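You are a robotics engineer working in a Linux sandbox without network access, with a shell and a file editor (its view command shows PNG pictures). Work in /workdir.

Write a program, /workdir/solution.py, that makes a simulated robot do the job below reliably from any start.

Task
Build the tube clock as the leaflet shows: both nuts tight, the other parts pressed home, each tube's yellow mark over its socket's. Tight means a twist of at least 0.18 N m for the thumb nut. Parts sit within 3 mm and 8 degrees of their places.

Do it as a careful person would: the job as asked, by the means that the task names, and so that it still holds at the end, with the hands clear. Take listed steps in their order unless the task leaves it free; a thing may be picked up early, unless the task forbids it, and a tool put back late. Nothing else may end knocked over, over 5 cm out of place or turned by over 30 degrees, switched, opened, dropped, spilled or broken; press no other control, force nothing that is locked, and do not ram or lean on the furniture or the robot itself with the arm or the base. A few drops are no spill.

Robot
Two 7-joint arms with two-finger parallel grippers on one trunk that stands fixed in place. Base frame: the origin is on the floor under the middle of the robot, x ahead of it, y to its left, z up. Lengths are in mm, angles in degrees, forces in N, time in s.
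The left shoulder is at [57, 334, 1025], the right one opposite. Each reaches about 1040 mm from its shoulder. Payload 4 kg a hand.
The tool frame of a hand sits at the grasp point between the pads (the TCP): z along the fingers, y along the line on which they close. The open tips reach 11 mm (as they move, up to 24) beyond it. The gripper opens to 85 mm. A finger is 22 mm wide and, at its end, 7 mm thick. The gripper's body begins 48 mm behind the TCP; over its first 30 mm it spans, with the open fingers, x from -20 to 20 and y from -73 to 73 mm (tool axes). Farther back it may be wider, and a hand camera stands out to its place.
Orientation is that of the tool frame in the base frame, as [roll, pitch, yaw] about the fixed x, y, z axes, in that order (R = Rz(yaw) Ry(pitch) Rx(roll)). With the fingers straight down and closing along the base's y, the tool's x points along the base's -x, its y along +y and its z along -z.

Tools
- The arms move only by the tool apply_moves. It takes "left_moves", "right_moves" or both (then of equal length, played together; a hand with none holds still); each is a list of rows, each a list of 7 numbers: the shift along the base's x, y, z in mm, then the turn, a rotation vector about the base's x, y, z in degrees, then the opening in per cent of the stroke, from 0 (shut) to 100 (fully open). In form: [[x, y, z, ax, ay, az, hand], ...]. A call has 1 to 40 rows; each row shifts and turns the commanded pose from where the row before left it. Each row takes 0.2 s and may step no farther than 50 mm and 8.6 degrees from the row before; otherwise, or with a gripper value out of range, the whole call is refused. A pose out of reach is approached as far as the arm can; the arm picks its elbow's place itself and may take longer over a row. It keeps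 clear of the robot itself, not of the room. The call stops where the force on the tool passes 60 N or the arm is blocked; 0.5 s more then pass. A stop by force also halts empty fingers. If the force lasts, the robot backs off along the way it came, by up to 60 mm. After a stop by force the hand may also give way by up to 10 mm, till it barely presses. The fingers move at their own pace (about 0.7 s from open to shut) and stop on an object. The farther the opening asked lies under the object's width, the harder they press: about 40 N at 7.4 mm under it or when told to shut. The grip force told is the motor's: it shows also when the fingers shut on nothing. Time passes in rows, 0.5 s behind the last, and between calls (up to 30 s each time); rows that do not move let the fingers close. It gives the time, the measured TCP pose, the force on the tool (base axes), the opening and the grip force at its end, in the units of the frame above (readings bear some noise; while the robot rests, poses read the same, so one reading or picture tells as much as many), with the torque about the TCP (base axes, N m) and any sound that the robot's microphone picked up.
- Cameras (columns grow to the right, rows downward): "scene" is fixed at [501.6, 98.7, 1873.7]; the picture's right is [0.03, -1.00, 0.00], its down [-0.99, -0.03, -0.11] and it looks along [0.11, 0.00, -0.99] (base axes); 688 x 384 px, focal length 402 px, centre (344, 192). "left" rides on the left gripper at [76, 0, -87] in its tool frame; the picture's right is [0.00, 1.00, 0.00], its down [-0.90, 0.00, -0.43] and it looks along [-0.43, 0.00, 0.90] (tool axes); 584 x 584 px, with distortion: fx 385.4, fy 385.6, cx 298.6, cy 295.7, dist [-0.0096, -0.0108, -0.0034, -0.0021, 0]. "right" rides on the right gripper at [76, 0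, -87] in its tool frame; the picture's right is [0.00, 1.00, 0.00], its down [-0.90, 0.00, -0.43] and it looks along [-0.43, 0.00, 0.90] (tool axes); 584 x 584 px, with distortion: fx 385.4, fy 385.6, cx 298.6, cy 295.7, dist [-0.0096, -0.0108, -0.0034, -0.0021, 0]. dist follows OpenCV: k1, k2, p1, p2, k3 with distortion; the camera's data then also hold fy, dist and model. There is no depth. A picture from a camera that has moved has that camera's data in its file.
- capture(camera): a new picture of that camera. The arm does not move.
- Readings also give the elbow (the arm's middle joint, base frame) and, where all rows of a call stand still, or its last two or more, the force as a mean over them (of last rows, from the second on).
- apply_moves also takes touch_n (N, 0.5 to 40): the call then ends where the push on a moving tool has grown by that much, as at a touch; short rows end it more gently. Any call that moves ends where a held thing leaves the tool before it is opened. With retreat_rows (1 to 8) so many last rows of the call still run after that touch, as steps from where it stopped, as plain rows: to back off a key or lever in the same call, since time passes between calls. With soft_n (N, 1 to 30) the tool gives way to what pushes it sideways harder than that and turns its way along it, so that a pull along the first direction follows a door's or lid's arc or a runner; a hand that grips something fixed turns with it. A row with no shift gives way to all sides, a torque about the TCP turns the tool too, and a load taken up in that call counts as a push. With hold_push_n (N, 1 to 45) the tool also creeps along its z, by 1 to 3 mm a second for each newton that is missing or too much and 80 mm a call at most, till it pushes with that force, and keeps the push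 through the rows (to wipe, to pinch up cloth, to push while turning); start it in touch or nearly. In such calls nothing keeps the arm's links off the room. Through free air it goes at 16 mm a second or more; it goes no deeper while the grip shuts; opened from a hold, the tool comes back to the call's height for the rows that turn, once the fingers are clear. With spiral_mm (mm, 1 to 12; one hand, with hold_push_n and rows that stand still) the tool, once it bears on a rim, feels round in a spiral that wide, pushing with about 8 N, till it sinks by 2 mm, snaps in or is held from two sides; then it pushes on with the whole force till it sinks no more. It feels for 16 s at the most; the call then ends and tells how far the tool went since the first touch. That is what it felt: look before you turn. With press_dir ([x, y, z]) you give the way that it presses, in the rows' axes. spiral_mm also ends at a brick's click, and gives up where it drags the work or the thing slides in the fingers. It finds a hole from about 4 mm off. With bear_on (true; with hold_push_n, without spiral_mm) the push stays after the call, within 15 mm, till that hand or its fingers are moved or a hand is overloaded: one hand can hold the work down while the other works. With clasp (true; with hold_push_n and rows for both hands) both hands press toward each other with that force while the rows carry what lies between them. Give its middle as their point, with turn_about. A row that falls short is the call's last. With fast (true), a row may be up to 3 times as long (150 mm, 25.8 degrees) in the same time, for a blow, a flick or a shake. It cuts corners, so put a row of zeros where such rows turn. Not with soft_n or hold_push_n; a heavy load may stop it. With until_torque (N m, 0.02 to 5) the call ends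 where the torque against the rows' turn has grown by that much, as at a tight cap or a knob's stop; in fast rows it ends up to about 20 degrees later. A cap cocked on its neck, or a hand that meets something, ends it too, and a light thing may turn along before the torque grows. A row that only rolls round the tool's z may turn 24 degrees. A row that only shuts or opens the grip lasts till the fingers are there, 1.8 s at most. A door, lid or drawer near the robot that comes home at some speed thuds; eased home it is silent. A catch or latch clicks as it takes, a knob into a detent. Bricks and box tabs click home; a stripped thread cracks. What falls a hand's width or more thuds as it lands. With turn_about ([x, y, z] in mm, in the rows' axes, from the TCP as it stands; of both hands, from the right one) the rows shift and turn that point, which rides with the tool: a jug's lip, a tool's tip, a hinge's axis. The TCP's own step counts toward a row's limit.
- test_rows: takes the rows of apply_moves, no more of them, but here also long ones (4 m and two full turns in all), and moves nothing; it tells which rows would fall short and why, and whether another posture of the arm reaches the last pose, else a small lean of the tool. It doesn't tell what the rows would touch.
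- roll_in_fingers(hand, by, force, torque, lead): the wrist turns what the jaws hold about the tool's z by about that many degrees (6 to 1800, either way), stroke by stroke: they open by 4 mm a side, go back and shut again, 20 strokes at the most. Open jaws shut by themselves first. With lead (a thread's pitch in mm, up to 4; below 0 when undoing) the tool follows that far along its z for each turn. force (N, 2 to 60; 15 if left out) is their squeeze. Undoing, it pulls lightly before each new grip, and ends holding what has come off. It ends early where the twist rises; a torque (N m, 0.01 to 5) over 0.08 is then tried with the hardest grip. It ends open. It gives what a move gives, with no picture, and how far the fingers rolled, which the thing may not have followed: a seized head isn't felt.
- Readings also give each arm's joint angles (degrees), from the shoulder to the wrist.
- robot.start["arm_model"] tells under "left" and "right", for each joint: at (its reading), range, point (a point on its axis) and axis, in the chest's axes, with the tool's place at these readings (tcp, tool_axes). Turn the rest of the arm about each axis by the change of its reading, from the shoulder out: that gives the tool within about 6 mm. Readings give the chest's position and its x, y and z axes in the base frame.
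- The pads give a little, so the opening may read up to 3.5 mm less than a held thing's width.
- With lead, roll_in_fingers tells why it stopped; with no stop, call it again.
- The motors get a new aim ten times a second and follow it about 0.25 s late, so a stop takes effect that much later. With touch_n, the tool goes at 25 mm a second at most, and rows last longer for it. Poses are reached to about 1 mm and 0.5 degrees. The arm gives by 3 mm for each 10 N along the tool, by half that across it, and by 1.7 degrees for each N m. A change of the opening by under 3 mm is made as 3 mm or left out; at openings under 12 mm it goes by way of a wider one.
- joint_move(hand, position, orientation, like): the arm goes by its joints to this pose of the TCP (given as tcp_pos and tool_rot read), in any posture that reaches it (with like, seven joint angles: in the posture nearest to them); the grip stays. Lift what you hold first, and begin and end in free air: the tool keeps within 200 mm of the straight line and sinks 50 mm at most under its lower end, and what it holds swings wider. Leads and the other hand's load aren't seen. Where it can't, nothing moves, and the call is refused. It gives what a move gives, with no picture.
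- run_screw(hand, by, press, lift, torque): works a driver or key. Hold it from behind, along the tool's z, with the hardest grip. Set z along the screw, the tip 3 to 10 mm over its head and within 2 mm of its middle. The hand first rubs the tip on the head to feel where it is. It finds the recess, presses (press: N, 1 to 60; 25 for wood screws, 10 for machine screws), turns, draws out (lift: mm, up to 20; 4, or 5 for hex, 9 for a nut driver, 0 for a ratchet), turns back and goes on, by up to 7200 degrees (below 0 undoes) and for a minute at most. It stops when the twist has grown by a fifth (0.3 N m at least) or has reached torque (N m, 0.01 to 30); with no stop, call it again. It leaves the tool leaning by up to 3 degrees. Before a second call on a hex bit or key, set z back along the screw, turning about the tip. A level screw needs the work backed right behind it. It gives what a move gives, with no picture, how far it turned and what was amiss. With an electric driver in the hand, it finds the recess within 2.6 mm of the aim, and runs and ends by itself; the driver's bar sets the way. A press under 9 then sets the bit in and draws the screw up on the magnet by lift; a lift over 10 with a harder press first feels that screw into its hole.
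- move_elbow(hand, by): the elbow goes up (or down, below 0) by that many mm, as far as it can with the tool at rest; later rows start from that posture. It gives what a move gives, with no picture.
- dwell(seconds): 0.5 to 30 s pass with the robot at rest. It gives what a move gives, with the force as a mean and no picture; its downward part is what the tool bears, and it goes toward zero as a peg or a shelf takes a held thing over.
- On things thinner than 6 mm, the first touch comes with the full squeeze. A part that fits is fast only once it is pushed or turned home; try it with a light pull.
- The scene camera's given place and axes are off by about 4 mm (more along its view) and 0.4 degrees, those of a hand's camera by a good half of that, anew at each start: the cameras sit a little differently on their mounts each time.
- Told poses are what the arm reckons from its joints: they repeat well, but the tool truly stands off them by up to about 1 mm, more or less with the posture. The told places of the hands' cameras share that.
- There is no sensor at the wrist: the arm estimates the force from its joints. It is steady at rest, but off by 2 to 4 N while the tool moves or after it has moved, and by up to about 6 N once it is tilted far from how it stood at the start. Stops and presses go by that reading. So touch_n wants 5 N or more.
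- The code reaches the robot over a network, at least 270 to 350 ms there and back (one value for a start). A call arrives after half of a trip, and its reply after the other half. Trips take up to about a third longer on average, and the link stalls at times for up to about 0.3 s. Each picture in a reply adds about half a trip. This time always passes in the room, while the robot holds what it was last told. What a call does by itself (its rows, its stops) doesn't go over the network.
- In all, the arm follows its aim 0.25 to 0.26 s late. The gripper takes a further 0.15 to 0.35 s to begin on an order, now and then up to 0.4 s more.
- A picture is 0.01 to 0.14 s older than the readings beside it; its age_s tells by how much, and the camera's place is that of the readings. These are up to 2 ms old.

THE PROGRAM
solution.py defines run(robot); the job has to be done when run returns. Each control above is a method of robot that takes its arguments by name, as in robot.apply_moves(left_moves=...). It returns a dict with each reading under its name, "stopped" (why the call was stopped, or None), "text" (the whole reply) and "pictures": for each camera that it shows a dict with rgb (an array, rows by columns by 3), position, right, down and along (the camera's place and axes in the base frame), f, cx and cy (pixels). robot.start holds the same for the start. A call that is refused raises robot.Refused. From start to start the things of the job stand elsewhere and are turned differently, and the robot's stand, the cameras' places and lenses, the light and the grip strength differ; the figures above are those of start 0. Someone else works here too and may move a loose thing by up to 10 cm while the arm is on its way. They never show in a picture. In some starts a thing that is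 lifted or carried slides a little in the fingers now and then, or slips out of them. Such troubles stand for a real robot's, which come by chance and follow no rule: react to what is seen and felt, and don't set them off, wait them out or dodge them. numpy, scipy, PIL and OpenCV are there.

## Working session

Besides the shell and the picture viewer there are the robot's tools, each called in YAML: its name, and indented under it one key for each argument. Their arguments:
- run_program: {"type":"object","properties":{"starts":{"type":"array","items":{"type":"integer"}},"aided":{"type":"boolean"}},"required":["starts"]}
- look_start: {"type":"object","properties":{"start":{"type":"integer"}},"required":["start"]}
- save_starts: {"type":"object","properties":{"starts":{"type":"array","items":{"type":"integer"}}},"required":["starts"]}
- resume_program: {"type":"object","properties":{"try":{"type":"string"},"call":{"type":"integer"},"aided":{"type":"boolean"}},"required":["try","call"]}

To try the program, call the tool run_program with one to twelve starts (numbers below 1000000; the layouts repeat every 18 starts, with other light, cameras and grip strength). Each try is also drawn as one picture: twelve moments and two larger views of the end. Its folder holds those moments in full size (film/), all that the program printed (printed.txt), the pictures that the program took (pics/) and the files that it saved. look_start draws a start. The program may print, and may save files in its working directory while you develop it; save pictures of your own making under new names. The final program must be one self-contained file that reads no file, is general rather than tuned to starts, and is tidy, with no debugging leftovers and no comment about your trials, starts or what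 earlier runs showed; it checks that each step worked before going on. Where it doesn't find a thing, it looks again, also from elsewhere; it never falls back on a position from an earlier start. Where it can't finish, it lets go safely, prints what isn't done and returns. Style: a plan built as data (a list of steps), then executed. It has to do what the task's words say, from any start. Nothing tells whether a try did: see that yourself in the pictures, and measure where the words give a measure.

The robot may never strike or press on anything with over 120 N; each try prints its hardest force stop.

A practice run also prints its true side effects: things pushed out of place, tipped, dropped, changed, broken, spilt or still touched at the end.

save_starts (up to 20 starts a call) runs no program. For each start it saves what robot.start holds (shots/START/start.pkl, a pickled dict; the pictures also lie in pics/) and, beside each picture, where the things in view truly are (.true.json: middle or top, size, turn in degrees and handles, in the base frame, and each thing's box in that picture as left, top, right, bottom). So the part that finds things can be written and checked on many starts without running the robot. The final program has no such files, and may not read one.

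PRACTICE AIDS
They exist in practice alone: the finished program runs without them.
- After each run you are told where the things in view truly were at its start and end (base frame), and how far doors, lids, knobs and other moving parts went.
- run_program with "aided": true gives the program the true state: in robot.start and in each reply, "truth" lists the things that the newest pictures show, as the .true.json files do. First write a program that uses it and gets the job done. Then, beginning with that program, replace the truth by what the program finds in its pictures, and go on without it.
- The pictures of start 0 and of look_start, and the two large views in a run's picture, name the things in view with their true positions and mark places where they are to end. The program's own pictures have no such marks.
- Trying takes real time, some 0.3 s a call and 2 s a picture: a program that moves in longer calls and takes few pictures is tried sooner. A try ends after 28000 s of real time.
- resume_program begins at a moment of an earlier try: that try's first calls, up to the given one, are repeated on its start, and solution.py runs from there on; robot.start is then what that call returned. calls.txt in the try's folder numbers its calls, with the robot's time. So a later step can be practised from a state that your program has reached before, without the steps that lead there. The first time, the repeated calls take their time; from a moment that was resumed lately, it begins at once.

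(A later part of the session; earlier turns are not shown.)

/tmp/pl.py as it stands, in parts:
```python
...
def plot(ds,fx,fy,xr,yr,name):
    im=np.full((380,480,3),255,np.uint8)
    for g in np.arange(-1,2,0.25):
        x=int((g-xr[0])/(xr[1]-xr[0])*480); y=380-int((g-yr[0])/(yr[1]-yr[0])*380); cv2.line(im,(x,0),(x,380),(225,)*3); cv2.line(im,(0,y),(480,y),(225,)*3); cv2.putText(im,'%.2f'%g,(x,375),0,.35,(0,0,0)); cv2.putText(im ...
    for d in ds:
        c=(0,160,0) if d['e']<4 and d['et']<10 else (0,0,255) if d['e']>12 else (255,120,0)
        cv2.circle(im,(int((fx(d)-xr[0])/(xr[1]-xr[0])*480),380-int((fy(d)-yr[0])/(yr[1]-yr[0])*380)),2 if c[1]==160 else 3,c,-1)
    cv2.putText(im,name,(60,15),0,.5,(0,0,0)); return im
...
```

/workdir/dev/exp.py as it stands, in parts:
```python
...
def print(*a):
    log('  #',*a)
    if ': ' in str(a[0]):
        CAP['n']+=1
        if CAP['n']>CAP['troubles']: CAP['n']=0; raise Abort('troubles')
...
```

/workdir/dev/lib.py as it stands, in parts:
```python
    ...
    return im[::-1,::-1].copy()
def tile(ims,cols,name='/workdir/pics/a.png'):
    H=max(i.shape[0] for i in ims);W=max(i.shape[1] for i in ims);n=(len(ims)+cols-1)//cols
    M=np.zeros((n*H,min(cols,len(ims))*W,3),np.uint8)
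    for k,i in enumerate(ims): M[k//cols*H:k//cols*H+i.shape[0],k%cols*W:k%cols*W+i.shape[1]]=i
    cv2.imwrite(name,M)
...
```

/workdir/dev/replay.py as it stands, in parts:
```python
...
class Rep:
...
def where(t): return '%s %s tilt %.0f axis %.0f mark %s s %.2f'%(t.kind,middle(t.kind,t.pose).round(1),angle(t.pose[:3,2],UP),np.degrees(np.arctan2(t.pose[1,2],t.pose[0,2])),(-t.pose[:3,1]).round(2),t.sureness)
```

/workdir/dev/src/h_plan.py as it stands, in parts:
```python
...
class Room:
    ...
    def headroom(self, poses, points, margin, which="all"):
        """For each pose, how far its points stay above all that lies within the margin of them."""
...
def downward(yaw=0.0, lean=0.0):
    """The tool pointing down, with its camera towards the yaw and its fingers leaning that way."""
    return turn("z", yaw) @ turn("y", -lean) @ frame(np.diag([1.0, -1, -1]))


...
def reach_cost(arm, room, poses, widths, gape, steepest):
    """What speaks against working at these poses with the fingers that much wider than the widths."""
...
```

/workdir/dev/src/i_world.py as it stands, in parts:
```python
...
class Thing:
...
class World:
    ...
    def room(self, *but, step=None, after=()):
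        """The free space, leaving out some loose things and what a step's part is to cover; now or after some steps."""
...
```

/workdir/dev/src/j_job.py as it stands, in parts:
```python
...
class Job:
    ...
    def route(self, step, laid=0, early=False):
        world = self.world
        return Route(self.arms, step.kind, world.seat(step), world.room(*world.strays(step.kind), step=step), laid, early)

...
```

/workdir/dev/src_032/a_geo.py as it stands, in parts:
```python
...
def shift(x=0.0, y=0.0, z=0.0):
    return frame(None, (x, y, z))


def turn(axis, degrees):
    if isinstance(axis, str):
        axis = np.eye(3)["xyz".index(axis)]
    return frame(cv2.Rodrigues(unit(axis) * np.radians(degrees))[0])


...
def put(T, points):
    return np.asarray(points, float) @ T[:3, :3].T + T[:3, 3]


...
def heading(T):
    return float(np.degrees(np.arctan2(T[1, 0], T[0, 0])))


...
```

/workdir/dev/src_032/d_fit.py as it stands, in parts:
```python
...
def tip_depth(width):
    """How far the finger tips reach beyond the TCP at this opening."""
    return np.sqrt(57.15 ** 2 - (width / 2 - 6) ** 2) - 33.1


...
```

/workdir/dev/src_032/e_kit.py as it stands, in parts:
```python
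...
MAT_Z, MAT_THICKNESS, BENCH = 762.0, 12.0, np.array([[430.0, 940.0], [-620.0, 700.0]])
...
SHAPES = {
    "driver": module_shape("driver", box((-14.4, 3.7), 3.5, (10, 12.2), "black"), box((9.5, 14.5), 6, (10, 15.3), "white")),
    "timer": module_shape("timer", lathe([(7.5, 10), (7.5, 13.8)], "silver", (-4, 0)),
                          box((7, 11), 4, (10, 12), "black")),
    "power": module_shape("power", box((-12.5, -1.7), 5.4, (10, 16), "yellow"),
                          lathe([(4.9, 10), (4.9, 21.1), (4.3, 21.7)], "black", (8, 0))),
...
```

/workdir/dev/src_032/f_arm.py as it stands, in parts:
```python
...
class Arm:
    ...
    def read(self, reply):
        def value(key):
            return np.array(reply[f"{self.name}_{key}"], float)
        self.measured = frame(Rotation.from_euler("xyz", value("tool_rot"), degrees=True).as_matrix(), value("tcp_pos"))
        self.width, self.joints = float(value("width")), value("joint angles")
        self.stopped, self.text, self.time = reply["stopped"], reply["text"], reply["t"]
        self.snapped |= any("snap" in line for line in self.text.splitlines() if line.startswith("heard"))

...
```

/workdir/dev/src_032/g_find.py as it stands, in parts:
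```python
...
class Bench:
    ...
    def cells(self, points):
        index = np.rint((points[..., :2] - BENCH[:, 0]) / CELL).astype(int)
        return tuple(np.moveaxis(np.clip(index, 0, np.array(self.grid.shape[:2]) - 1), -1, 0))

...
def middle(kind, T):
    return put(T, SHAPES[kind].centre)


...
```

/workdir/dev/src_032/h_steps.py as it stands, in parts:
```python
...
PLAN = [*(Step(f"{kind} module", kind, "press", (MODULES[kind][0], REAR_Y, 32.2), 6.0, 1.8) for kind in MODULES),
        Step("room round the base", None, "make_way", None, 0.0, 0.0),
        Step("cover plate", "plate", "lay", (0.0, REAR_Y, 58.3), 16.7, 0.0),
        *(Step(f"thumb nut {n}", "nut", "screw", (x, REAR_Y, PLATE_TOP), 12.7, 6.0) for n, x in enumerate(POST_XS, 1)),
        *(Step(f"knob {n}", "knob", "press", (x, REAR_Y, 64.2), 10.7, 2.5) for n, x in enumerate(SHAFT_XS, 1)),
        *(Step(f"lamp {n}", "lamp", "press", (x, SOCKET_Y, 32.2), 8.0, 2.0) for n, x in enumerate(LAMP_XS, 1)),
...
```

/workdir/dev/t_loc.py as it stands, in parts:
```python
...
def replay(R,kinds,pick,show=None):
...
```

```bash
cd /workdir; cat dev/src/i_world.py; cat dev/replay.py
```

```text
# ---------------------------------------------------------------- what is known of the bench

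SEEN, CLEAR = 0.5, 0.68


class Thing:
    def __init__(self, kind, pose, sureness=1.0):
        self.kind, self.pose, self.sureness, self.clearest, self.hints = kind, pose, sureness, sureness, 0.0

    @property
    def shape(self):
        return SHAPES[self.kind]

    def near(self, T):
        return np.linalg.norm((T[:3, 3] - middle(self.kind, self.pose))[:2]) < 55


class World:
    """Where the base, the seated parts and the loose things are."""

    def __init__(self):
        self.bench, self.base, self.clutter, self.posts = None, None, None, None
        self.loose, self.seated, self.fast, self.bumps, self.misses = [], {}, set(), [], []
        self.rebuild()

    def assembly(self, but=None):
        """The shape of the base with the parts that sit in it, leaving out that of one step."""
        return Shape(BASE.solids + [solid.moved(shift(*step.place) @ spin, step.fit == "press")
                                    for step, spin in self.seated.items() if step != but for solid in SHAPES[step.kind].solids])

    def rebuild(self):
        SHAPES["base"] = self.assembly()
        LOOKS["base"] = Looks(SHAPES["base"])

    def things(self, *but):
        return [(thing.shape, thing.pose) for thing in (self.base, *self.loose) if thing not in but]

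    def seat(self, step):
        return self.base.pose @ shift(*step.place)

    def near_base(self, thing, margin):
        return (np.abs(put(inv(self.base.pose), middle(thing.kind, thing.pose))[:2]) - BASE_HALF < margin).all()

    def strays(self, kind):
        """The loose things of this kind that lie on the base."""
        return [thing for thing in self.loose if thing.kind == kind and self.near_base(thing, 0)]

    def fixed(self, thing):
        """Notes that a thing doesn't come away: if it stands in a seat of its kind, it is pressed home there."""
        for step in PLAN:
            if (step.kind, step.fit) == (thing.kind, "press") and step not in self.seated:
                spin = turn("z", heading(inv(self.seat(step)) @ thing.pose))
                if small(gap(self.seat(step) @ spin, thing.pose), 3, 8):
                    self.seated[step] = spin if thing.kind in ROUND else np.eye(4)
                    self.fast.add(step)
                    return self.rebuild()
        self.loose.append(thing)

    def on_stud(self, thing):
        places = [self.seat(step)[:3, 3] for step in PLAN if step.fit == "screw"]
        return any(np.linalg.norm((thing.pose[:3, 3] - place) / (4, 4, 14)) < 1 for place in places)

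    def room(self, *but, step=None, after=()):
        """The free space, leaving out some loose things and what a step's part is to cover; now or after some steps."""
        coming = [(SHAPES[other.kind], self.seat(other)) for other in after if other.kind]
        known = self.bench.with_things(self.bench.ground, self.things(*but) + self.bumps + coming)
        if step:
            seat = self.seat(step)
            known = np.minimum(known, np.where(self.bench.footprint([(SHAPES[step.kind], seat)], 0), seat[2, 3], np.inf))
        return Room(known, self.clutter, self.posts, self.misses)

    def rest(self, kind):
        """The heights that a thing of this kind may lie on."""
        if kind in ("base", "rack", "plate"):
            return self.bench.ground + (PLATE_SUPPORT if kind == "plate" else 0)
        under = [(thing.shape, shift(z=-RACK_HOLES * (kind == "lamp" and thing.kind == "rack")) @ thing.pose)
                 for thing in (self.base, *self.loose) if thing.kind in ("base", "plate", "rack")]
        return ndimage.grey_opening(self.bench.with_things(self.bench.ground, under), 8)

    def rested(self, kind, T, views):
        """The pose drawn onto the ground, if the thing lies flat on level ground."""
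        shape = SHAPES[kind]
        under = self.rest(kind)[self.bench.cells(put(T, shape.centre + 0.7 * (shape.hull - shape.centre)))]
        axis = T[:3, 2] * (1, 1, 0) if kind == "tube" else UP * np.sign(T[2, 2])
        slant = 20 if kind in ROUND else -1 if kind in MODULES and T[2, 2] < 0 else 7
        if np.ptp(under) > 1 or angle(T[:3, 2], axis) > slant or abs(put(T, shape.hull)[:, 2].min() - under[0]) > 4:
            return T
        level = turn(np.cross(T[:3, 2], axis), angle(T[:3, 2], axis))
        flat = shift(*middle(kind, T)) @ level @ shift(*-middle(kind, T)) @ T
        flat[2, 3] += under[0] - put(flat, shape.corners)[:, 2].min()
        spin = np.outer(*[np.r_[0, 0, 0, flat[:3, 2]]] * 2)
        prior = np.linalg.inv(np.diag([9, 9, 0.1, 0.1, 0.1, 16]) + 25 * spin)
        return fit_edges(shape, flat, views, prior, (5, 4, 3, 2, 2), 1.0)[0]

    def take_stock(self, views, wanted):
        """Finds the base and so many loose things of each kind in pictures of the whole bench."""
        bench = self.bench = self.bench or Bench(views)
        near, self.loose = bench.footprint([(Shape([bench.mat]), np.eye(4))], 130) & bench.on_table, []
        for kind, count in wanted.items():
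            occupied, bulky = bench.occupied(views), SHAPES[kind].radius > 50
            where = near & ndimage.binary_dilation(occupied, iterations=3)
            if not bulky:
                deep = ndimage.distance_transform_edt(ndimage.binary_closing(occupied), CELL) > 21
                where = near & (ndimage.distance_transform_edt(~deep, CELL) > 10)
            leads = bench.search(kind, views, where, self.rest(kind), count)[:count] if count else []
            if kind == "base" and not (leads and leads[0][1] > 0.5):
                raise Trouble("the clock's base isn't in view")
            found = [Thing(kind, T, sureness) for T, sureness in leads if sureness > SEEN - 0.08]
            if kind == "base":
                self.base = found[0]
            else:
                self.loose += found
            for thing in found:
                thing.pose = self.facing(kind, thing.pose)
                explain(views, thing.shape, thing.pose)
                if kind in ("base", "plate") or kind == "knob" and thing.sureness > 0.7:
                    near &= ~bench.footprint([(thing.shape, thing.pose)], 2)
        self.clutter, self.posts = bench.clutter(views, self.things())

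    def locate(self, thing, views, radius):
        """Looks for a loose thing within the radius of where it was; tells how sure the find is."""
        kind, plain, views = thing.kind, views, [copy.copy(view) for view in views]
        for view in views:
            view.bins = view.bins.copy()
        for shape, T in self.things(thing):
            explain(views, shape, T)
        for view, original in zip(views, plain) if thing in self.strays(kind) and thing.pose[2, 3] > MAT_Z + 25 else ():
            view.bins = np.where(view.covered(thing.shape, thing.pose), original.bins, view.bins)
        T = settle(kind, thing.pose, views, 2.5, 8)
        fits = [(T, merit(kind, T, views) - self.bench.oddness(kind, T, self.rest(kind)) + 0.03)]
        where = self.bench.around(middle(kind, thing.pose), radius)
        fits += self.bench.candidates(kind, views, where, self.rest(kind), 1 if radius < 20 else 10)
        others = [middle(kind, other.pose) for other in self.loose if other.kind == kind and other is not thing]
        fits = [fit for fit in fits if all(np.linalg.norm(middle(kind, fit[0]) - p) > 14 for p in others)] or fits
        T = self.rested(kind, max(fits, key=lambda fit: fit[1])[0], views)
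        if kind == "tube":
            T, _, thing.hints = spun(T, views)
        sureness = merit(kind, T, views[-1:])
        thing.clearest = max(sureness, thing.clearest * (radius < 20))
        return self.facing(kind, T), sureness

    def doubt(self, thing):
        """Notes that a thing is to be looked for; and, if it never showed clearly, that its place may mislead."""
        if thing.clearest < CLEAR:
            self.bench.misled.append((thing.kind, middle(thing.kind, thing.pose)))
        thing.sureness = 0.0

    def facing(self, kind, T):
        """The pose; for the plate, whose ends are alike, the one that is nearer to its pose in the clock."""
        return T @ turn("z", 180 * (kind == "plate" and T[:3, 0] @ self.base.pose[:3, 0] < 0))

exec(open('/workdir/dev/lib.py').read())
sys.path.insert(0,'/workdir/dev'); from caps import caps
def picture(p):
    d=json.load(open(p[:-3]+'json')); d['rgb']=cv2.imread(p)[:,:,::-1].copy(); return d
class Rep:
    def __init__(s,R,seated=0):
        s.R=R; L,_,_=caps(R); s.P={n:p for n,t,p in L}; f='/tmp/rep_%s.pk'%R
        start=pickle.load(open('/workdir/runs/031_start62/start.pkl','rb')); job=s.job=Job(Stub(start)); s.arms={a.name:a for a in job.arms}; w=s.w=job.world
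        if not os.path.exists(f):
            views=[]
            for a in job.arms[::-1]:
                ps=[picture(p) for n,t,p in L[:16] if a.name in p]; a.width=85.1; a.calibrate(ps); views+=[a.view(p) for p in ps]
            w.take_stock(views,COUNTS)
            pickle.dump(([(a.mount,a.cast) for a in job.arms],w.bench.__dict__|{'mat':w.bench.mat.points},w.base.pose,(w.clutter,w.posts),[(t.kind,t.pose,t.sureness) for t in w.loose]),open(f,'wb'))
        cal,d,base,cl,loose=pickle.load(open(f,'rb'))
        for a,(m,c) in zip(job.arms,cal): a.mount,a.cast=m,c
        w.bench=Bench.__new__(Bench); w.bench.__dict__.update(d); w.bench.mat=Solid(d['mat'],'mat')
        w.base,(w.clutter,w.posts),w.loose=Thing('base',base),cl,[Thing(*t) for t in loose]
        for step in PLAN[:seated]:
            if step.kind: w.seated[step]=np.eye(4); job.world.fast.add(step)
        w.rebuild()
    def keep(s,*near):
        s.w.loose=[t for t in s.w.loose if t.kind=='rack' or any(np.linalg.norm(middle(t.kind,t.pose)[:2]-p)<25 for p in near)]
    def thing(s,p): return min(s.w.loose,key=lambda t:np.linalg.norm(middle(t.kind,t.pose)[:2]-p))
    def view(s,n,width=85.1):
        p=s.P[n]; a=s.arms['left' if 'left' in p else 'right']; a.width=width; return a.view(picture(p))
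def tell(route,pick):
    if not pick.arm: return 'inf'
    h=route.holds; return '%.1f %s tilt %.0f w %.1f gape %.0f flaw %.1f tool %s in part %s'%(pick.cost,pick.arm.name,tilt(pick.tool),h.widths[pick.hold],pick.gape,h.flaws[pick.hold],pick.tool[:3,3].round(1),put(h.tools[pick.hold],(0,0,tip_depth(h.widths[pick.hold]))).round(1))
def where(t): return '%s %s tilt %.0f axis %.0f mark %s s %.2f'%(t.kind,middle(t.kind,t.pose).round(1),angle(t.pose[:3,2],UP),np.degrees(np.arctan2(t.pose[1,2],t.pose[0,2])),(-t.pose[:3,1]).round(2),t.sureness)
```

```bash
cd /workdir; cat dev/src/j_job.py | sed -n 330,600p; cat dev/src/h_steps.py
```

```text
        return poses[min(some, key=lambda k: cost[k] + (min(route.pick(poses[k], room).cost, 99) if route else 0))]

    def lay_down(self, arm, way, route=None):
        """Lays the held part on the mat in this attitude, or the plate back on its supports; gives the thing."""
        part = arm.part
        spot = part.pose if part.kind == "plate" else self.free_spot(arm, way, route)
        self.park(arm.partner)
        self.travel(arm, shift(z=15) @ spot @ inv(arm.grasp))
        self.see_grasp(arm, arm.look())
        arm.go(shift(z=6) @ spot @ inv(arm.grasp), 6, touch_n=8)
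        arm.go(shift(z=-4) @ spot @ inv(arm.grasp), 1.5, touch_n=5)
        self.check_hold(arm)
        part.pose = spot
        self.world.loose.append(part)
        self.let_go(arm, RELEASE + 3)
        return part

    # ------------------------------------------------------------ seating

    def height(self, arm, step):
        """How far the held part is above its seat."""
        return (inv(self.world.seat(step)) @ arm.measured @ arm.grasp)[2, 3]

    def enter(self, arm, step, spin):
        """Brings the part by sight into the mouth of its seat; tells whether the other hand is watching."""
        def part(height, twist=0):
            return self.world.seat(step) @ shift(z=step.entry + height) @ spin @ turn("z", twist)

        def tool(height, twist=0):
            return part(height, twist) @ inv(arm.grasp)
        planned, stops = tool(0), [10, 4]
        self.park(arm.partner)
        self.travel(arm, self.clear_over(arm, tool(20)))
        watched = self.post_watch(arm, step, part(6), [tool(6), tool(-step.entry), arm.pose])
        for twist in (0, 6, -6) if step.kind == "tube" else (0, 0, 0):
            for stop in stops + [4, 4]:
                views = self.views_of_seat(arm, step, arm.pose @ arm.grasp, watched)
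                self.check_hold(arm)
                self.see_grasp(arm, *views)
                if not small(gap(planned, tool(0)), 14, 12):
                    raise Trouble(f"the {step.kind} has shifted in the fingers")
                if small(gap(arm.pose, tool(4, twist)), 2, 1.5):
                    break
                arm.go(tool(stop, twist), 6, touch_n=10)
                self.check_hold(arm)
            over, arm.snapped, stops = tool(2, twist), False, [4]
            arm.follow(between(arm.pose, over, 1.5) + between(over, tool(-step.entry - 4, twist), 1), touch_n=7)
            print("touch", gap(self.world.seat(step) @ spin, arm.measured @ arm.grasp).round(1))
            if self.height(arm, step) > step.catch + 2 and not arm.snapped:
                arm.stay(2, hold_push_n=10, press_dir=DOWN, spiral_mm=2)
                print("spiral", gap(self.world.seat(step) @ spin, arm.measured @ arm.grasp).round(1))
            self.check_hold(arm)
            if self.height(arm, step) < (step.entry if arm.snapped else step.catch + min((step.entry - step.catch) / 2, 3.5)):
                return watched
            arm.go(shift(z=step.entry + 14 - self.height(arm, step)) @ arm.pose, 3)
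        raise Trouble(f"the {step.kind} doesn't go in")

    def press(self, arm, step):
        """Pushes the held part until it snaps home; tells whether it did."""
        if not arm.snapped:
            arm.stay(4, hold_push_n=32, press_dir=DOWN)
            print("pushed", self.height(arm, step).round(1))
        return arm.snapped

    def press_on_top(self, arm, step):
        """Pushes a part home on its top with the shut fingers; tells whether it snapped, or (a round one) was down already."""
        world, arm.opening, arm.snapped = self.world, 0, False
        corners = SHAPES[step.kind].corners
        top = put(world.seat(step), (0, 0, corners[:, 2].max() + tip_depth(0)))
        tools = np.array([shift(*top) @ downward(yaw, lean) for yaw in ALL_ROUND for lean in (0, 7, -7, 14, -14)])
        cost = reach_cost(arm, world.room(step=step), tools, np.zeros(len(tools)), 0, 20)
        tool = tools[(cost + np.linalg.norm(tools[:, :3, :3] - arm.pose[:3, :3], axis=(1, 2))).argmin()]
        self.travel(arm, shift(z=step.entry + 6) @ tool)
        felt = not arm.go(shift(z=-12) @ tool, 1, touch_n=7)
        if felt:
            arm.stay(5, hold_push_n=38, press_dir=DOWN)
        down = felt and step.kind not in MODULES and abs(arm.measured[2, 3] - tool[2, 3]) < 3
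        arm.go(shift(z=40) @ arm.pose, 8)
        arm.grip(40)
        arm.pose = arm.measured
        return arm.snapped or down

    def lay(self, arm, step):
        """Beds the plate on its posts, and draws the base nearer by it if a nut would be out of reach."""
        arm.stay(3, hold_push_n=8, press_dir=DOWN)
        if self.height(arm, step) > 2:
            arm.go(shift(z=step.entry + 10) @ arm.pose, 3)
            raise Trouble("the plate doesn't lie on its posts")
        base = self.world.base
        limit, arm.pose = base.pose[0, 3] - BASE_PLAY, shift(z=-2) @ arm.pose
        for wanted in (12, 17, 17):
            nuts = np.array([self.world.seat(step) @ shift(z=35) @ downward() for step in PLAN if step.fit == "screw"])
            spare = np.max([arm.posture(nuts)[1] for arm in self.arms], 0).min()
            if spare > wanted or base.pose[0, 3] < limit + 4:
                break
            self.park(arm.partner)
            start = arm.measured
            arm.go(shift(-min(24 - spare, base.pose[0, 3] - limit), 0, start[2, 3] - arm.pose[2, 3]) @ arm.pose, 2)
            base.pose[:2, 3] += (arm.measured - start)[:2, 3]
        arm.go(arm.measured, 2)
        return True

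    def roll(self, arm, **how):
        """Turns a nut on its stud for a while, with open fingers set well down round it; gives the degrees turned."""
        if arm.width > NUT_WIDTH + 4:
            level = MAT_Z + PLATE_TOP + 5 + tip_depth(NUT_WIDTH)
            arm.opening = arm.width
            arm.go(shift(z=level - arm.pose[2, 3]) @ arm.pose, 2, touch_n=10)
        turned = arm.command("roll_in_fingers", force=20, **how)["fingers rolled"]
        print("rolled", turned, (arm.pose[2, 3] - tip_depth(NUT_WIDTH) - MAT_Z - PLATE_TOP).round(1))
        return turned

    def unscrew(self, arm):
        """Turns a nut off its stud."""
        self.park(arm.partner)
        arm.command("roll_in_fingers", by=-90, force=45)
        for _ in range(5):
            self.roll(arm, by=-1800, lead=-1.0)
            if arm.stopped:
                return

    def screw(self, arm, step):
        """Runs the nut down its stud, then tightens it; tells whether it got tight, and not before it was down."""
        self.park(arm.partner)
        turned = 0
        for _ in range(7):
            turned += self.roll(arm, by=1800, lead=1.0, torque=NUT_TORQUE)
            if arm.stopped:
                slipped = re.search(r"at about ([\d.]+) N m", arm.stopped)
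                if "torque asked for" in arm.stopped or slipped and float(slipped[1]) > 0.8 * NUT_TORQUE:
                    return turned > 1200
                if not slipped:
                    break
        return False

    def sits(self, arm, step, watched):
        """Whether the pictures show the step's part in its place, and a tube with its mark to the front."""
        world, spin = self.world, self.world.seated[step]
        views = self.views_of_seat(arm, step, world.seat(step) @ spin, watched)
        T, screens = world.seat(step) @ spin, [(world.assembly(step), world.base.pose)]
        seen, _ = fit_edges(SHAPES[step.kind], T, views, firmness([1, 1, 1.5, 1, 1, 1]), (5, 4, 3, 2, 2), 0.7, screens)
        sureness = likeness(step.kind, seen, views, 0.3, screens)
        print("confirm", gap(T, seen).round(1), round(sureness, 2), *([gap(T, spun(seen, views)[0])[5].round(), spun(seen, views)[1].round()] if step.kind == "tube" else []), step in world.fast)
        if step.kind == "tube":
            marked, area, _ = spun(seen, views)
            if area < 6 or not small(gap(T, marked), 3, 30):
                return False
        return sureness > (0.1 if step in world.fast else 0.5 if step.kind == "nut" else 0.25) and small(gap(T, seen), 3, 8)

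    def confirm(self, arm, step, watched=None):
        """Checks that the step's part sits: from where the hands are, then from other sides. If not, it counts as loose."""
        if watched is not None and self.sits(arm, step, watched):
            return
        for arm in (arm, arm.partner):
            self.park(arm.partner)
            if self.post_watch(arm.partner, step, self.world.seat(step), [arm.partner.pose]) and self.sits(arm, step, False):
                return
        self.unseat(step, f"the {step.kind} isn't in its place")

    def unseat(self, step, why):
        T = self.world.seat(step) @ self.world.seated.pop(step)
        self.world.fast.discard(step)
        self.world.rebuild()
        self.world.loose.append(Thing(step.kind, T, 0.0))
        raise Trouble(why)

    def route(self, step, laid=0, early=False):
        world = self.world
        return Route(self.arms, step.kind, world.seat(step), world.room(*world.strays(step.kind), step=step), laid, early)

    def bring(self, step, early=()):
        """Gets a part of the step's kind into a hold from which it can be seated; gives the arm and the part's turn.
        One of the things to be taken early is only laid down in the open."""
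        laid, route = 0, self.route(step, early=bool(early))
        for _ in range(8):
            arm = next((arm for arm in self.arms if arm.part), None) or self.fetch(route, early)
            move, detail = route.next_move(arm, inv(arm.grasp), arm.held, arm.flaw)
            if move == "seat":
                return arm, detail
            if move == "pass":
                self.hand_over(arm, route, detail)
            else:
                laid += 1
                route = self.route(step, laid)
                self.seek(self.lay_down(arm, detail, route))
                if early:
                    return None
        raise Trouble(f"no hold was found in which to seat the {step.kind}")

    def make_way(self, step):
        """Lays those parts out in the open that the growing clock would hem in."""
        world, last = self.world, {later.kind: later for later in PLAN[PLAN.index(step) + 2:]}
        for arm in (arm for arm in self.arms if arm.part):
            self.bring(last[arm.part.kind], [arm.part])
        for thing in [thing for thing in world.loose if thing.kind in last and world.near_base(thing, 110)]:
            route, before = self.route(last[thing.kind]), PLAN[:PLAN.index(last[thing.kind])]
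            now, then = (route.pick(thing.pose, world.room(thing, after=steps)).cost for steps in ((), before))
            print("way", thing.kind, middle(thing.kind, thing.pose).round(), round(now, 1), round(then, 1))
            if then > now + HEMMED_IN:
                self.bring(last[thing.kind], [thing])

    def install(self, step):
        """Seats a part of the step's kind, makes it fast and checks it."""
        world = self.world
        arm, watched = min(self.arms, key=lambda arm: -arm.side * world.seat(step)[1, 3]), None
        if step not in world.seated:
            arm, spin = self.bring(step)
            watched = self.enter(arm, step, spin)
            if getattr(self, step.fit)(arm, step):
                world.fast.add(step)
            world.seated[step] = spin
            world.rebuild()
            self.let_go(arm, RELEASE)
        self.confirm(arm, step, watched)
        if step not in world.fast:
            self.park(arm.partner)
            if step.fit != "press" or not self.press_on_top(arm, step):
                self.unseat(step, f"the {step.kind} isn't fast")
            world.fast.add(step)
            self.confirm(arm, step)
        self.park(arm.partner)

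    def recover(self, step):
        """Takes the empty hands out of the way and finds again what has got away."""
        for arm in (arm for arm in self.arms if not arm.part):
            arm.go(self.clear_over(arm, shift(z=10) @ arm.pose), 10)
            arm.opening = STROKE
        for arm in sorted(self.arms, key=lambda arm: -tilt(arm.pose)):
            if not arm.part:
                self.park(arm)
        world = self.world
        lost = [thing for thing in (world.base, *world.loose) if not thing.sureness]
        at_hand = [thing.kind for thing in (*world.loose, *(arm.part for arm in self.arms)) if thing]
        if step.kind and step not in world.seated and step.kind not in at_hand or not all(self.seek(thing) for thing in lost):
            self.survey()

    def carry_out(self, step):
        """Does a step of the plan, trying again after each trouble."""
        troubled = False
        for _ in range(ATTEMPTS):
            try:
                if not self.world.base:
                    self.survey()
                elif troubled:
                    self.recover(step)
                return self.install(step) if step.kind else self.make_way(step)
            except SETBACKS as trouble:
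                print(f"{self.arms[0].time:.0f} s, {step.name}: {trouble}")
                troubled = True
        raise Trouble(f"the step '{step.name}' failed {ATTEMPTS} times")

    def finish(self):
        """Lays down what a hand still holds and takes both hands clear."""
        for arm in 2 * sorted(self.arms, key=lambda arm: arm.part is not None):
            with contextlib.suppress(*SETBACKS):
                if arm.part:
                    self.lay_down(arm, anyhow(arm))
                self.park(arm)
# ---------------------------------------------------------------- the plan

# fit: how the part is fixed; place: where its foot ends, in the base's frame;
# entry: how far above that it meets the base if it is off centre; catch: how far above that if it is not.
Step = collections.namedtuple("Step", "name kind fit place entry catch")
PLAN = [*(Step(f"{kind} module", kind, "press", (MODULES[kind][0], REAR_Y, 32.2), 6.0, 1.8) for kind in MODULES),
        Step("room round the base", None, "make_way", None, 0.0, 0.0),
        Step("cover plate", "plate", "lay", (0.0, REAR_Y, 58.3), 16.7, 0.0),
        *(Step(f"thumb nut {n}", "nut", "screw", (x, REAR_Y, PLATE_TOP), 12.7, 6.0) for n, x in enumerate(POST_XS, 1)),
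        *(Step(f"knob {n}", "knob", "press", (x, REAR_Y, 64.2), 10.7, 2.5) for n, x in enumerate(SHAFT_XS, 1)),
        *(Step(f"lamp {n}", "lamp", "press", (x, SOCKET_Y, 32.2), 8.0, 2.0) for n, x in enumerate(LAMP_XS, 1)),
        *(Step(f"tube {n}", "tube", "press", (x, SOCKET_Y, 32.2), 8.0, 2.0) for n, x in enumerate(TUBE_XS, 1))]
```

```bash
cd /workdir; cat > /tmp/r82b.py <<'EOF'
exec(open('/workdir/dev/replay.py').read())
r=Rep('034_start82',6); w=r.w; w.loose=[t for t in w.loose if t.kind in('rack','tube','lamp','knob')]; w.base.pose[0,3]=685
P=pickle.load(open('/tmp/p82.pk','rb'))
t=Thing('nut',P[1]); w.loose.append(t); route=r.job.route(PLAN[6]); room=w.room(t); bench=w.bench
print(where(t)); print(bench.mat.points[::2].round(), w.base.pose[:3,3], heading(w.base.pose))
for o in w.loose:
    if np.linalg.norm(middle(o.kind,o.pose)[:2]-(822,-35))<150: print(where(o))
T=t.pose
shape=SHAPES['nut']; runs=np.arange(0,150,10)
core = shape.centre + 0.7 * (shape.corners - shape.centre)
T = shift(z=max((bench.ground[bench.cells(put(T, core))] + 1 - put(T, core)[:, 2]).max(), 0)) @ T
body, centre = put(T, shape.corners), put(T, shape.centre)
print(centre, body.min(0), body.max(0), bench.ground[bench.cells(centre)])
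for yaw in range(0,360,15):
    way, across = turn("z", yaw)[:3, :2].T
    moves = np.array([shift(*run * way) for run in runs])
    level = bench.ground[bench.cells(centre + (runs[:, None] + 10) * way)] == bench.ground[bench.cells(centre)]
    hr=room.headroom(shift(*12 * way) @ moves @ T, core, 0)
    free = np.cumprod(level & (hr > 0)) > 0
    rear = body[body @ way < (body @ way).min() + 4].mean(0)
    behind = (*(rear - 20 * way)[:2], max(body[:, 2].min(), bench.ground[bench.cells(rear - 20 * way)] - 1) + 4)
    cs=[]
    for arm, aside, roll, lean in itertools.product(route.arms, range(-8, 9, 4), (-90, 90), (0, 15, 30)):
        start = shift(*behind + aside * across) @ turn("y", -lean) @ downward(yaw + roll) @ shift(z=-tip_depth(0))
        costs = np.maximum.accumulate(reach_cost(arm, room, moves @ start, 0 * runs, 0, 31)) + abs(aside) / 5
        cs.append((costs[3],costs[0],arm.name,aside,roll,lean))
    print(yaw,level.sum(),free.sum(),hr[:4].round(1),np.round(behind),min(cs))
import matplotlib; matplotlib.use('Agg'); import matplotlib.pyplot as plt
fig,ax=plt.subplots(1,3,figsize=(15,5))
for a,k in zip(ax,('known','all','posts')):
    m=room.maps[k]; a.imshow(m,vmin=745,vmax=850,origin='lower',extent=(BENCH[1,0],BENCH[1,1],BENCH[0,0],BENCH[0,1])); a.set_xlim(150,-250); a.set_ylim(650,1000); a.plot(-35,822,'r+')
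plt.savefig('/workdir/pics/a.png')
EOF
time python3 /tmp/r82b.py
```

```text
nut [820.2 -33.9 760.7] tilt 49 axis 6 mark [ 0.65 -0.24 -0.72] s 1.00
[[ 551. -356.  750.]
 [ 810. -357.  750.]
 [ 813.  458.  750.]
 [ 554.  459.  750.]] [685.    49.43 761.73] -90.09395593386178
nut [820.2 -33.9 760.7] tilt 49 axis 6 mark [ 0.65 -0.24 -0.72] s 1.00
[820.16 -33.88 760.73] [809.9  -46.84 749.42] [834.18 -20.5  775.3 ] 750.0
0 15 6 [2.8 2.8 2.8 2.8] [792. -34. 765.] (np.float64(inf), np.float64(inf), 'left', -8, -90, 0)
15 15 6 [2.8 2.8 2.8 2.8] [793. -41. 765.] (np.float64(inf), np.float64(inf), 'left', -8, -90, 0)
30 15 7 [2.8 2.8 2.8 2.8] [795. -48. 765.] (np.float64(inf), np.float64(inf), 'left', -8, -90, 0)
45 15 0 [-2.9  2.8  2.8  2.8] [800. -56. 765.] (np.float64(inf), np.float64(11.955702991221603), 'right', -4, -90, 15)
60 15 0 [-9.7  2.8  2.8  2.8] [805. -60. 765.] (np.float64(inf), np.float64(10.601344407867117), 'right', 0, -90, 15)
75 15 0 [-16.5   2.8   2.8   2.8] [816. -65. 753.] (np.float64(inf), np.float64(inf), 'left', -8, -90, 0)
90 15 0 [-18.5   2.8   2.8   2.8] [822. -65. 753.] (np.float64(inf), np.float64(inf), 'left', -8, -90, 0)
105 3 0 [-18.5  -5.2  -8.3  -8.4] [829. -64. 753.] (np.float64(inf), np.float64(inf), 'left', -8, -90, 0)
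120 1 0 [-21.1  -8.4  -9.2  -9.2] [837. -62. 753.] (np.float64(inf), np.float64(inf), 'left', -8, -90, 0)
135 1 0 [-24.5  -9.2  -9.2  -9.2] [844. -57. 753.] (np.float64(inf), np.float64(inf), 'left', -8, -90, 0)
150 1 0 [-25.9  -9.2  -9.2  -9.2] [849. -51. 753.] (np.float64(inf), np.float64(inf), 'left', -8, -90, 0)
165 0 0 [-27.9  -9.2  -9.2  -9.2] [852. -44. 753.] (np.float64(inf), np.float64(inf), 'left', -8, -90, 0)
180 0 0 [-27.9  -9.2  -9.2  -9.2] [853. -34. 753.] (np.float64(inf), np.float64(16.434693877549552), 'right', 0, -90, 30)
195 0 0 [-28.2  -9.2  -9.2  -9.2] [852. -25. 753.] (np.float64(inf), np.float64(inf), 'left', -8, -90, 0)
210 1 0 [-28.2  -9.2  -9.2  -9.2] [848. -17. 753.] (np.float64(inf), np.float64(inf), 'left', -8, -90, 0)
225 1 0 [-28.2  -9.2  -9.2  -9.2] [843.  -9. 753.] (np.float64(inf), np.float64(inf), 'left', -8, -90, 0)
240 1 0 [-27.5 -14.6  -9.2  -9.2] [838.  -5. 753.] (np.float64(inf), np.float64(inf), 'left', -8, -90, 0)
255 3 0 [-26.5  -5.2  -8.3  -8.4] [828.  -3. 753.] (np.float64(inf), np.float64(inf), 'left', -8, -90, 0)
270 15 0 [-24.9   2.8   2.8   2.8] [822.  -2. 753.] (np.float64(inf), np.float64(inf), 'left', -8, -90, 0)
285 15 0 [-21.2   2.8   2.8   2.8] [815.  -3. 753.] (np.float64(inf), np.float64(inf), 'left', -8, -90, 0)
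300 15 0 [-16.9   2.8   2.8   2.8] [807.  -6. 765.] (np.float64(inf), np.float64(inf), 'left', -8, -90, 0)
315 15 0 [-10.    2.8   2.8   2.8] [799. -12. 765.] (np.float64(inf), np.float64(inf), 'left', -8, -90, 0)
330 15 7 [2.  2.8 2.8 2.8] [795. -18. 765.] (np.float64(inf), np.float64(inf), 'left', -8, -90, 0)
345 15 6 [2.8 2.8 2.8 2.8] [793. -27. 765.] (np.float64(inf), np.float64(inf), 'left', -8, -90, 0)Traceback (most recent call last):
  File "/tmp/r82b.py", line 28, in <module>
    import matplotlib; matplotlib.use('Agg'); import matplotlib.pyplot as plt
    ^^^^^^^^^^^^^^^^^
ModuleNotFoundError: No module named 'matplotlib'

real	0m3.546s
user	0m3.473s
sys	0m0.242s
```

```bash
cd /workdir; python3 dev/caps.py 034_start82 291,293,298,300, 2 584; cat dev/src/e_kit.py; sed -n 1,198p dev/src/f_arm.py | grep -n "def strain" -A22
```

```text
135 135
291 811.2 335_right.png [801.7, -83.3, 1011.8]
293 813.4 337_right.png [802.0, 9.5, 1009.8]
298 833.7 342_right.png [802.2, -78.6, 1009.0]
300 836.3 344_right.png [800.7, 10.0, 1011.9]
# ---------------------------------------------------------------- the kit
# Every part has z up and its front towards -y as it sits in the finished clock, with z = 0 at its foot.

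MAT_Z, MAT_THICKNESS, BENCH = 762.0, 12.0, np.array([[430.0, 940.0], [-620.0, 700.0]])
BOARD_Z, SOCKET_Z, SOCKET_Y, REAR_Y, PLATE_SUPPORT, RACK_HOLES = 30.0, 40.2, -31.0, 26.0, 12.0, 9.0
TUBE_XS, LAMP_XS = (-102.5, -73.5, -14.5, 14.5, 73.5, 102.5), (-44.0, 44.0)
PLATE_TOP, NUT_WIDTH, DISC_ZS, ALL_ROUND = 62.3, 25.6, (21, 57), range(0, 360, 15)
BASE_HALF, POST_XS, SHAFT_XS = (128.0, 58.0), (-108.0, 108.0), (-31.0, 31.0)
MODULES = {"driver": (-63.0, 17, 12, "green"), "timer": (0.0, 14, 14, "navy"), "power": (63.0, 16, 10, "red")}


def about(middle, half):
    return middle - half, middle + half


def socket_shape(x, half, radius):
    middles = lattice(about(x, half - radius), about(SOCKET_Y, half - radius), (BOARD_Z + radius, SOCKET_Z - 0.05 - radius))
    return Solid((middles[:, None] + radius * unit(lattice(*[(-1, 0, 1)] * 3))).reshape(-1, 3), "white")


def base_shape():
    solids = [box(*BASE_HALF, (0, 28.4), "brown", False), box(122.1, 52.8, (28.4, BOARD_Z), "black", False)]
    rim = (SOCKET_Z - 0.05, SOCKET_Z)
    for x in TUBE_XS:
        solids += [socket_shape(x, 11.45, 2.4), box(about(x, 5.75), about(SOCKET_Y, 3.3), rim, "hole")]
    for x in LAMP_XS:
        solids += [socket_shape(x, 7, 1.7), lathe([(3.2, z) for z in rim], "hole", (x, SOCKET_Y))]
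    for x in POST_XS:
        solids += [lathe([(6, BOARD_Z), (6, 58.3)], "brass", (x, REAR_Y), 6, phase=30),
                   lathe([(3, 58.3), (3, 74), (2, 75)], "silver", (x, REAR_Y), 16)]
    for x in SHAFT_XS:
        solids += [box(about(x, 6.2), about(REAR_Y, 6.2), (BOARD_Z, 42), "green"),
                   lathe([(4.5, 42), (4.5, 64)], "silver", (x, REAR_Y), 16),
                   lathe([(2.9, 64), (2.9, 74.2), (2.2, 74.9)], "silver", (x, REAR_Y), 16)]
    for x, length, width, colour in MODULES.values():
        solids.append(box(about(x, length + 2), about(REAR_Y, width + 2), (BOARD_Z, BOARD_Z + 0.05), colour))
        for y in about(REAR_Y, width - 3.5):
            solids += [box(about(x, length - 2), about(y, 2.4), (BOARD_Z + 0.1, 32.2), "black"),
                       box(about(x, length - 4), about(y, 0.7), (32.2, 38.2), "brass", False)]
    return Shape(solids)


def module_shape(name, *fittings):
    _, length, width, colour = MODULES[name]
    solids = [box(length, width, (8.5, 10), colour), *fittings]
    for y in about(0, width - 3.5):
        solids += [box(length - 1.05, about(y, 3.5), (0, 8.5), "black"),
                   box(length - 3.9, about(y, 1.05), (-0.05, 0), "black")]
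    return Shape(solids)


def tube_shape():
    peg = [(sx * (5.5 - cut), sy * (3 - cut), z) for sx in (-1, 1) for sy in (-1, 1)
           for cut, z in ((1.1, 0), (0, 1.8), (0, 8))]
    return Shape([Solid(peg, "black"), lathe([(10.1, 8), (10.1, 19)], "black"),
                  box(3, (-10.6, -9), (10.5, 16.5), "yellow"),
                  *(lathe([(7.9, z - 0.3), (7.9, z + 0.3)], "mica") for z in DISC_ZS),
                  lathe([(8.2, 19), (8.2, 58)], "smoke", edges=False),
                  lathe([(9, 19), (9, 59), (6.5, 65), (1, 70)], "clear", sides=16, edges=False)])


def plate_shape():
    holes = [lathe([(radius, 4), (radius, 4.03)], "black", (x, 0)) for xs, radius in ((POST_XS, 3.5), (SHAFT_XS, 5.15))
             for x in xs]
    return Shape([box(122, 24, (0, 4), "brass"), *holes])


SHAPES = {
    "driver": module_shape("driver", box((-14.4, 3.7), 3.5, (10, 12.2), "black"), box((9.5, 14.5), 6, (10, 15.3), "white")),
    "timer": module_shape("timer", lathe([(7.5, 10), (7.5, 13.8)], "silver", (-4, 0)),
                          box((7, 11), 4, (10, 12), "black")),
    "power": module_shape("power", box((-12.5, -1.7), 5.4, (10, 16), "yellow"),
                          lathe([(4.9, 10), (4.9, 21.1), (4.3, 21.7)], "black", (8, 0))),
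    "plate": plate_shape(),
    "nut": Shape([lathe([(7, 0), (7, 5)], "mirror"), lathe([(12.8, 5), (12.8, 15)], "mirror"),
                  lathe([(3.15, -0.05), (3.15, 0)], "hole"), lathe([(3.15, 15), (3.15, 15.05)], "hole")]),
    "knob": Shape([lathe([(11, 0), (9.95, 15.5), (8.5, 17)], "black"), lathe([(7.6, 17), (7.6, 17.2)], "yellow"),
                   lathe([(3, -0.05), (3, 0)], "black")]),
    "lamp": Shape([lathe([(2.2, 0), (3, 1.2), (3, 8)], "black", sides=16), lathe([(5.7, 8), (5.7, 22)], "black"),
                   lathe([(5.5, 22), (5.5, 49.7), (4.5, 51.6), (3, 53.8)], "orange")]),
    "tube": tube_shape(),
    "rack": Shape([box(95.8, 15.3, (0, 13), "black")]),
}
LOOKS = {kind: Looks(shape) for kind, shape in SHAPES.items()}
BASE = base_shape()
MARK = Shape([solid for solid in SHAPES["tube"].solids if solid.colour == "yellow"])
PLATE_HOLES = Shape(SHAPES["plate"].solids[1:])
BARE_TUBE = Shape([solid for solid in SHAPES["tube"].solids[1:] if solid.colour != "yellow"])

100:    def strain(self, poses, caution=1):
101-        """How awkward these poses are for the arm: 0 at ease, inf if out of reach."""
102-        (joints, spare), (elbow, wrist) = self.posture(poses), self.skeleton(poses, True)
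103-        bend = np.degrees(np.arccos(np.clip((unit(wrist - elbow) * poses[..., :3, 2]).sum(-1), -1, 1)))
104-        room = np.minimum(joints - self.limits[:, 0], self.limits[:, 1] - joints)
105-        least = np.minimum(np.minimum(room[..., :6].min(-1), bend - 8), spare)
106-        strain = np.maximum(1 - least / (30 * caution), 0) + 2 * np.maximum(1 - room[..., 6] / (30 * caution), 0)
107-        for T in self.balked:
108-            strain += 4 * (np.linalg.norm((poses - T) / (0.45, 0.45, 0.45, 250), axis=(-2, -1)) < 1)
109-        return np.where(least < 4, np.inf, strain + 2 * np.maximum(7 - least, 0))
110-
111-    def within_reach(self, T):
112-        """The pose, tilted if it bends the wrist too far, and drawn towards the shoulder if it lies too far out."""
113-        for _ in range(12):
114-            elbow, wrist = self.skeleton(T)
115-            if angle(wrist - elbow, T[:3, 2]) < self.limits[5, 1] - 9:
116-                break
117-            T = nudged(T, np.r_[0, 0, 0, 2 * unit(np.cross(T[:3, 2], wrist - elbow))])
118-        way = self.shoulder - put(T, (0, 0, -WRIST_TO_TCP))
119-        return shift(*unit(way) * max(np.linalg.norm(way) + 7 - UPPER_ARM - FOREARM, 0)) @ T
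120-
121-    def wound(self, A, B, step=ROW_MM):
122-        """The poses from A to B, rolling the way that keeps the last joint off its stops."""
```

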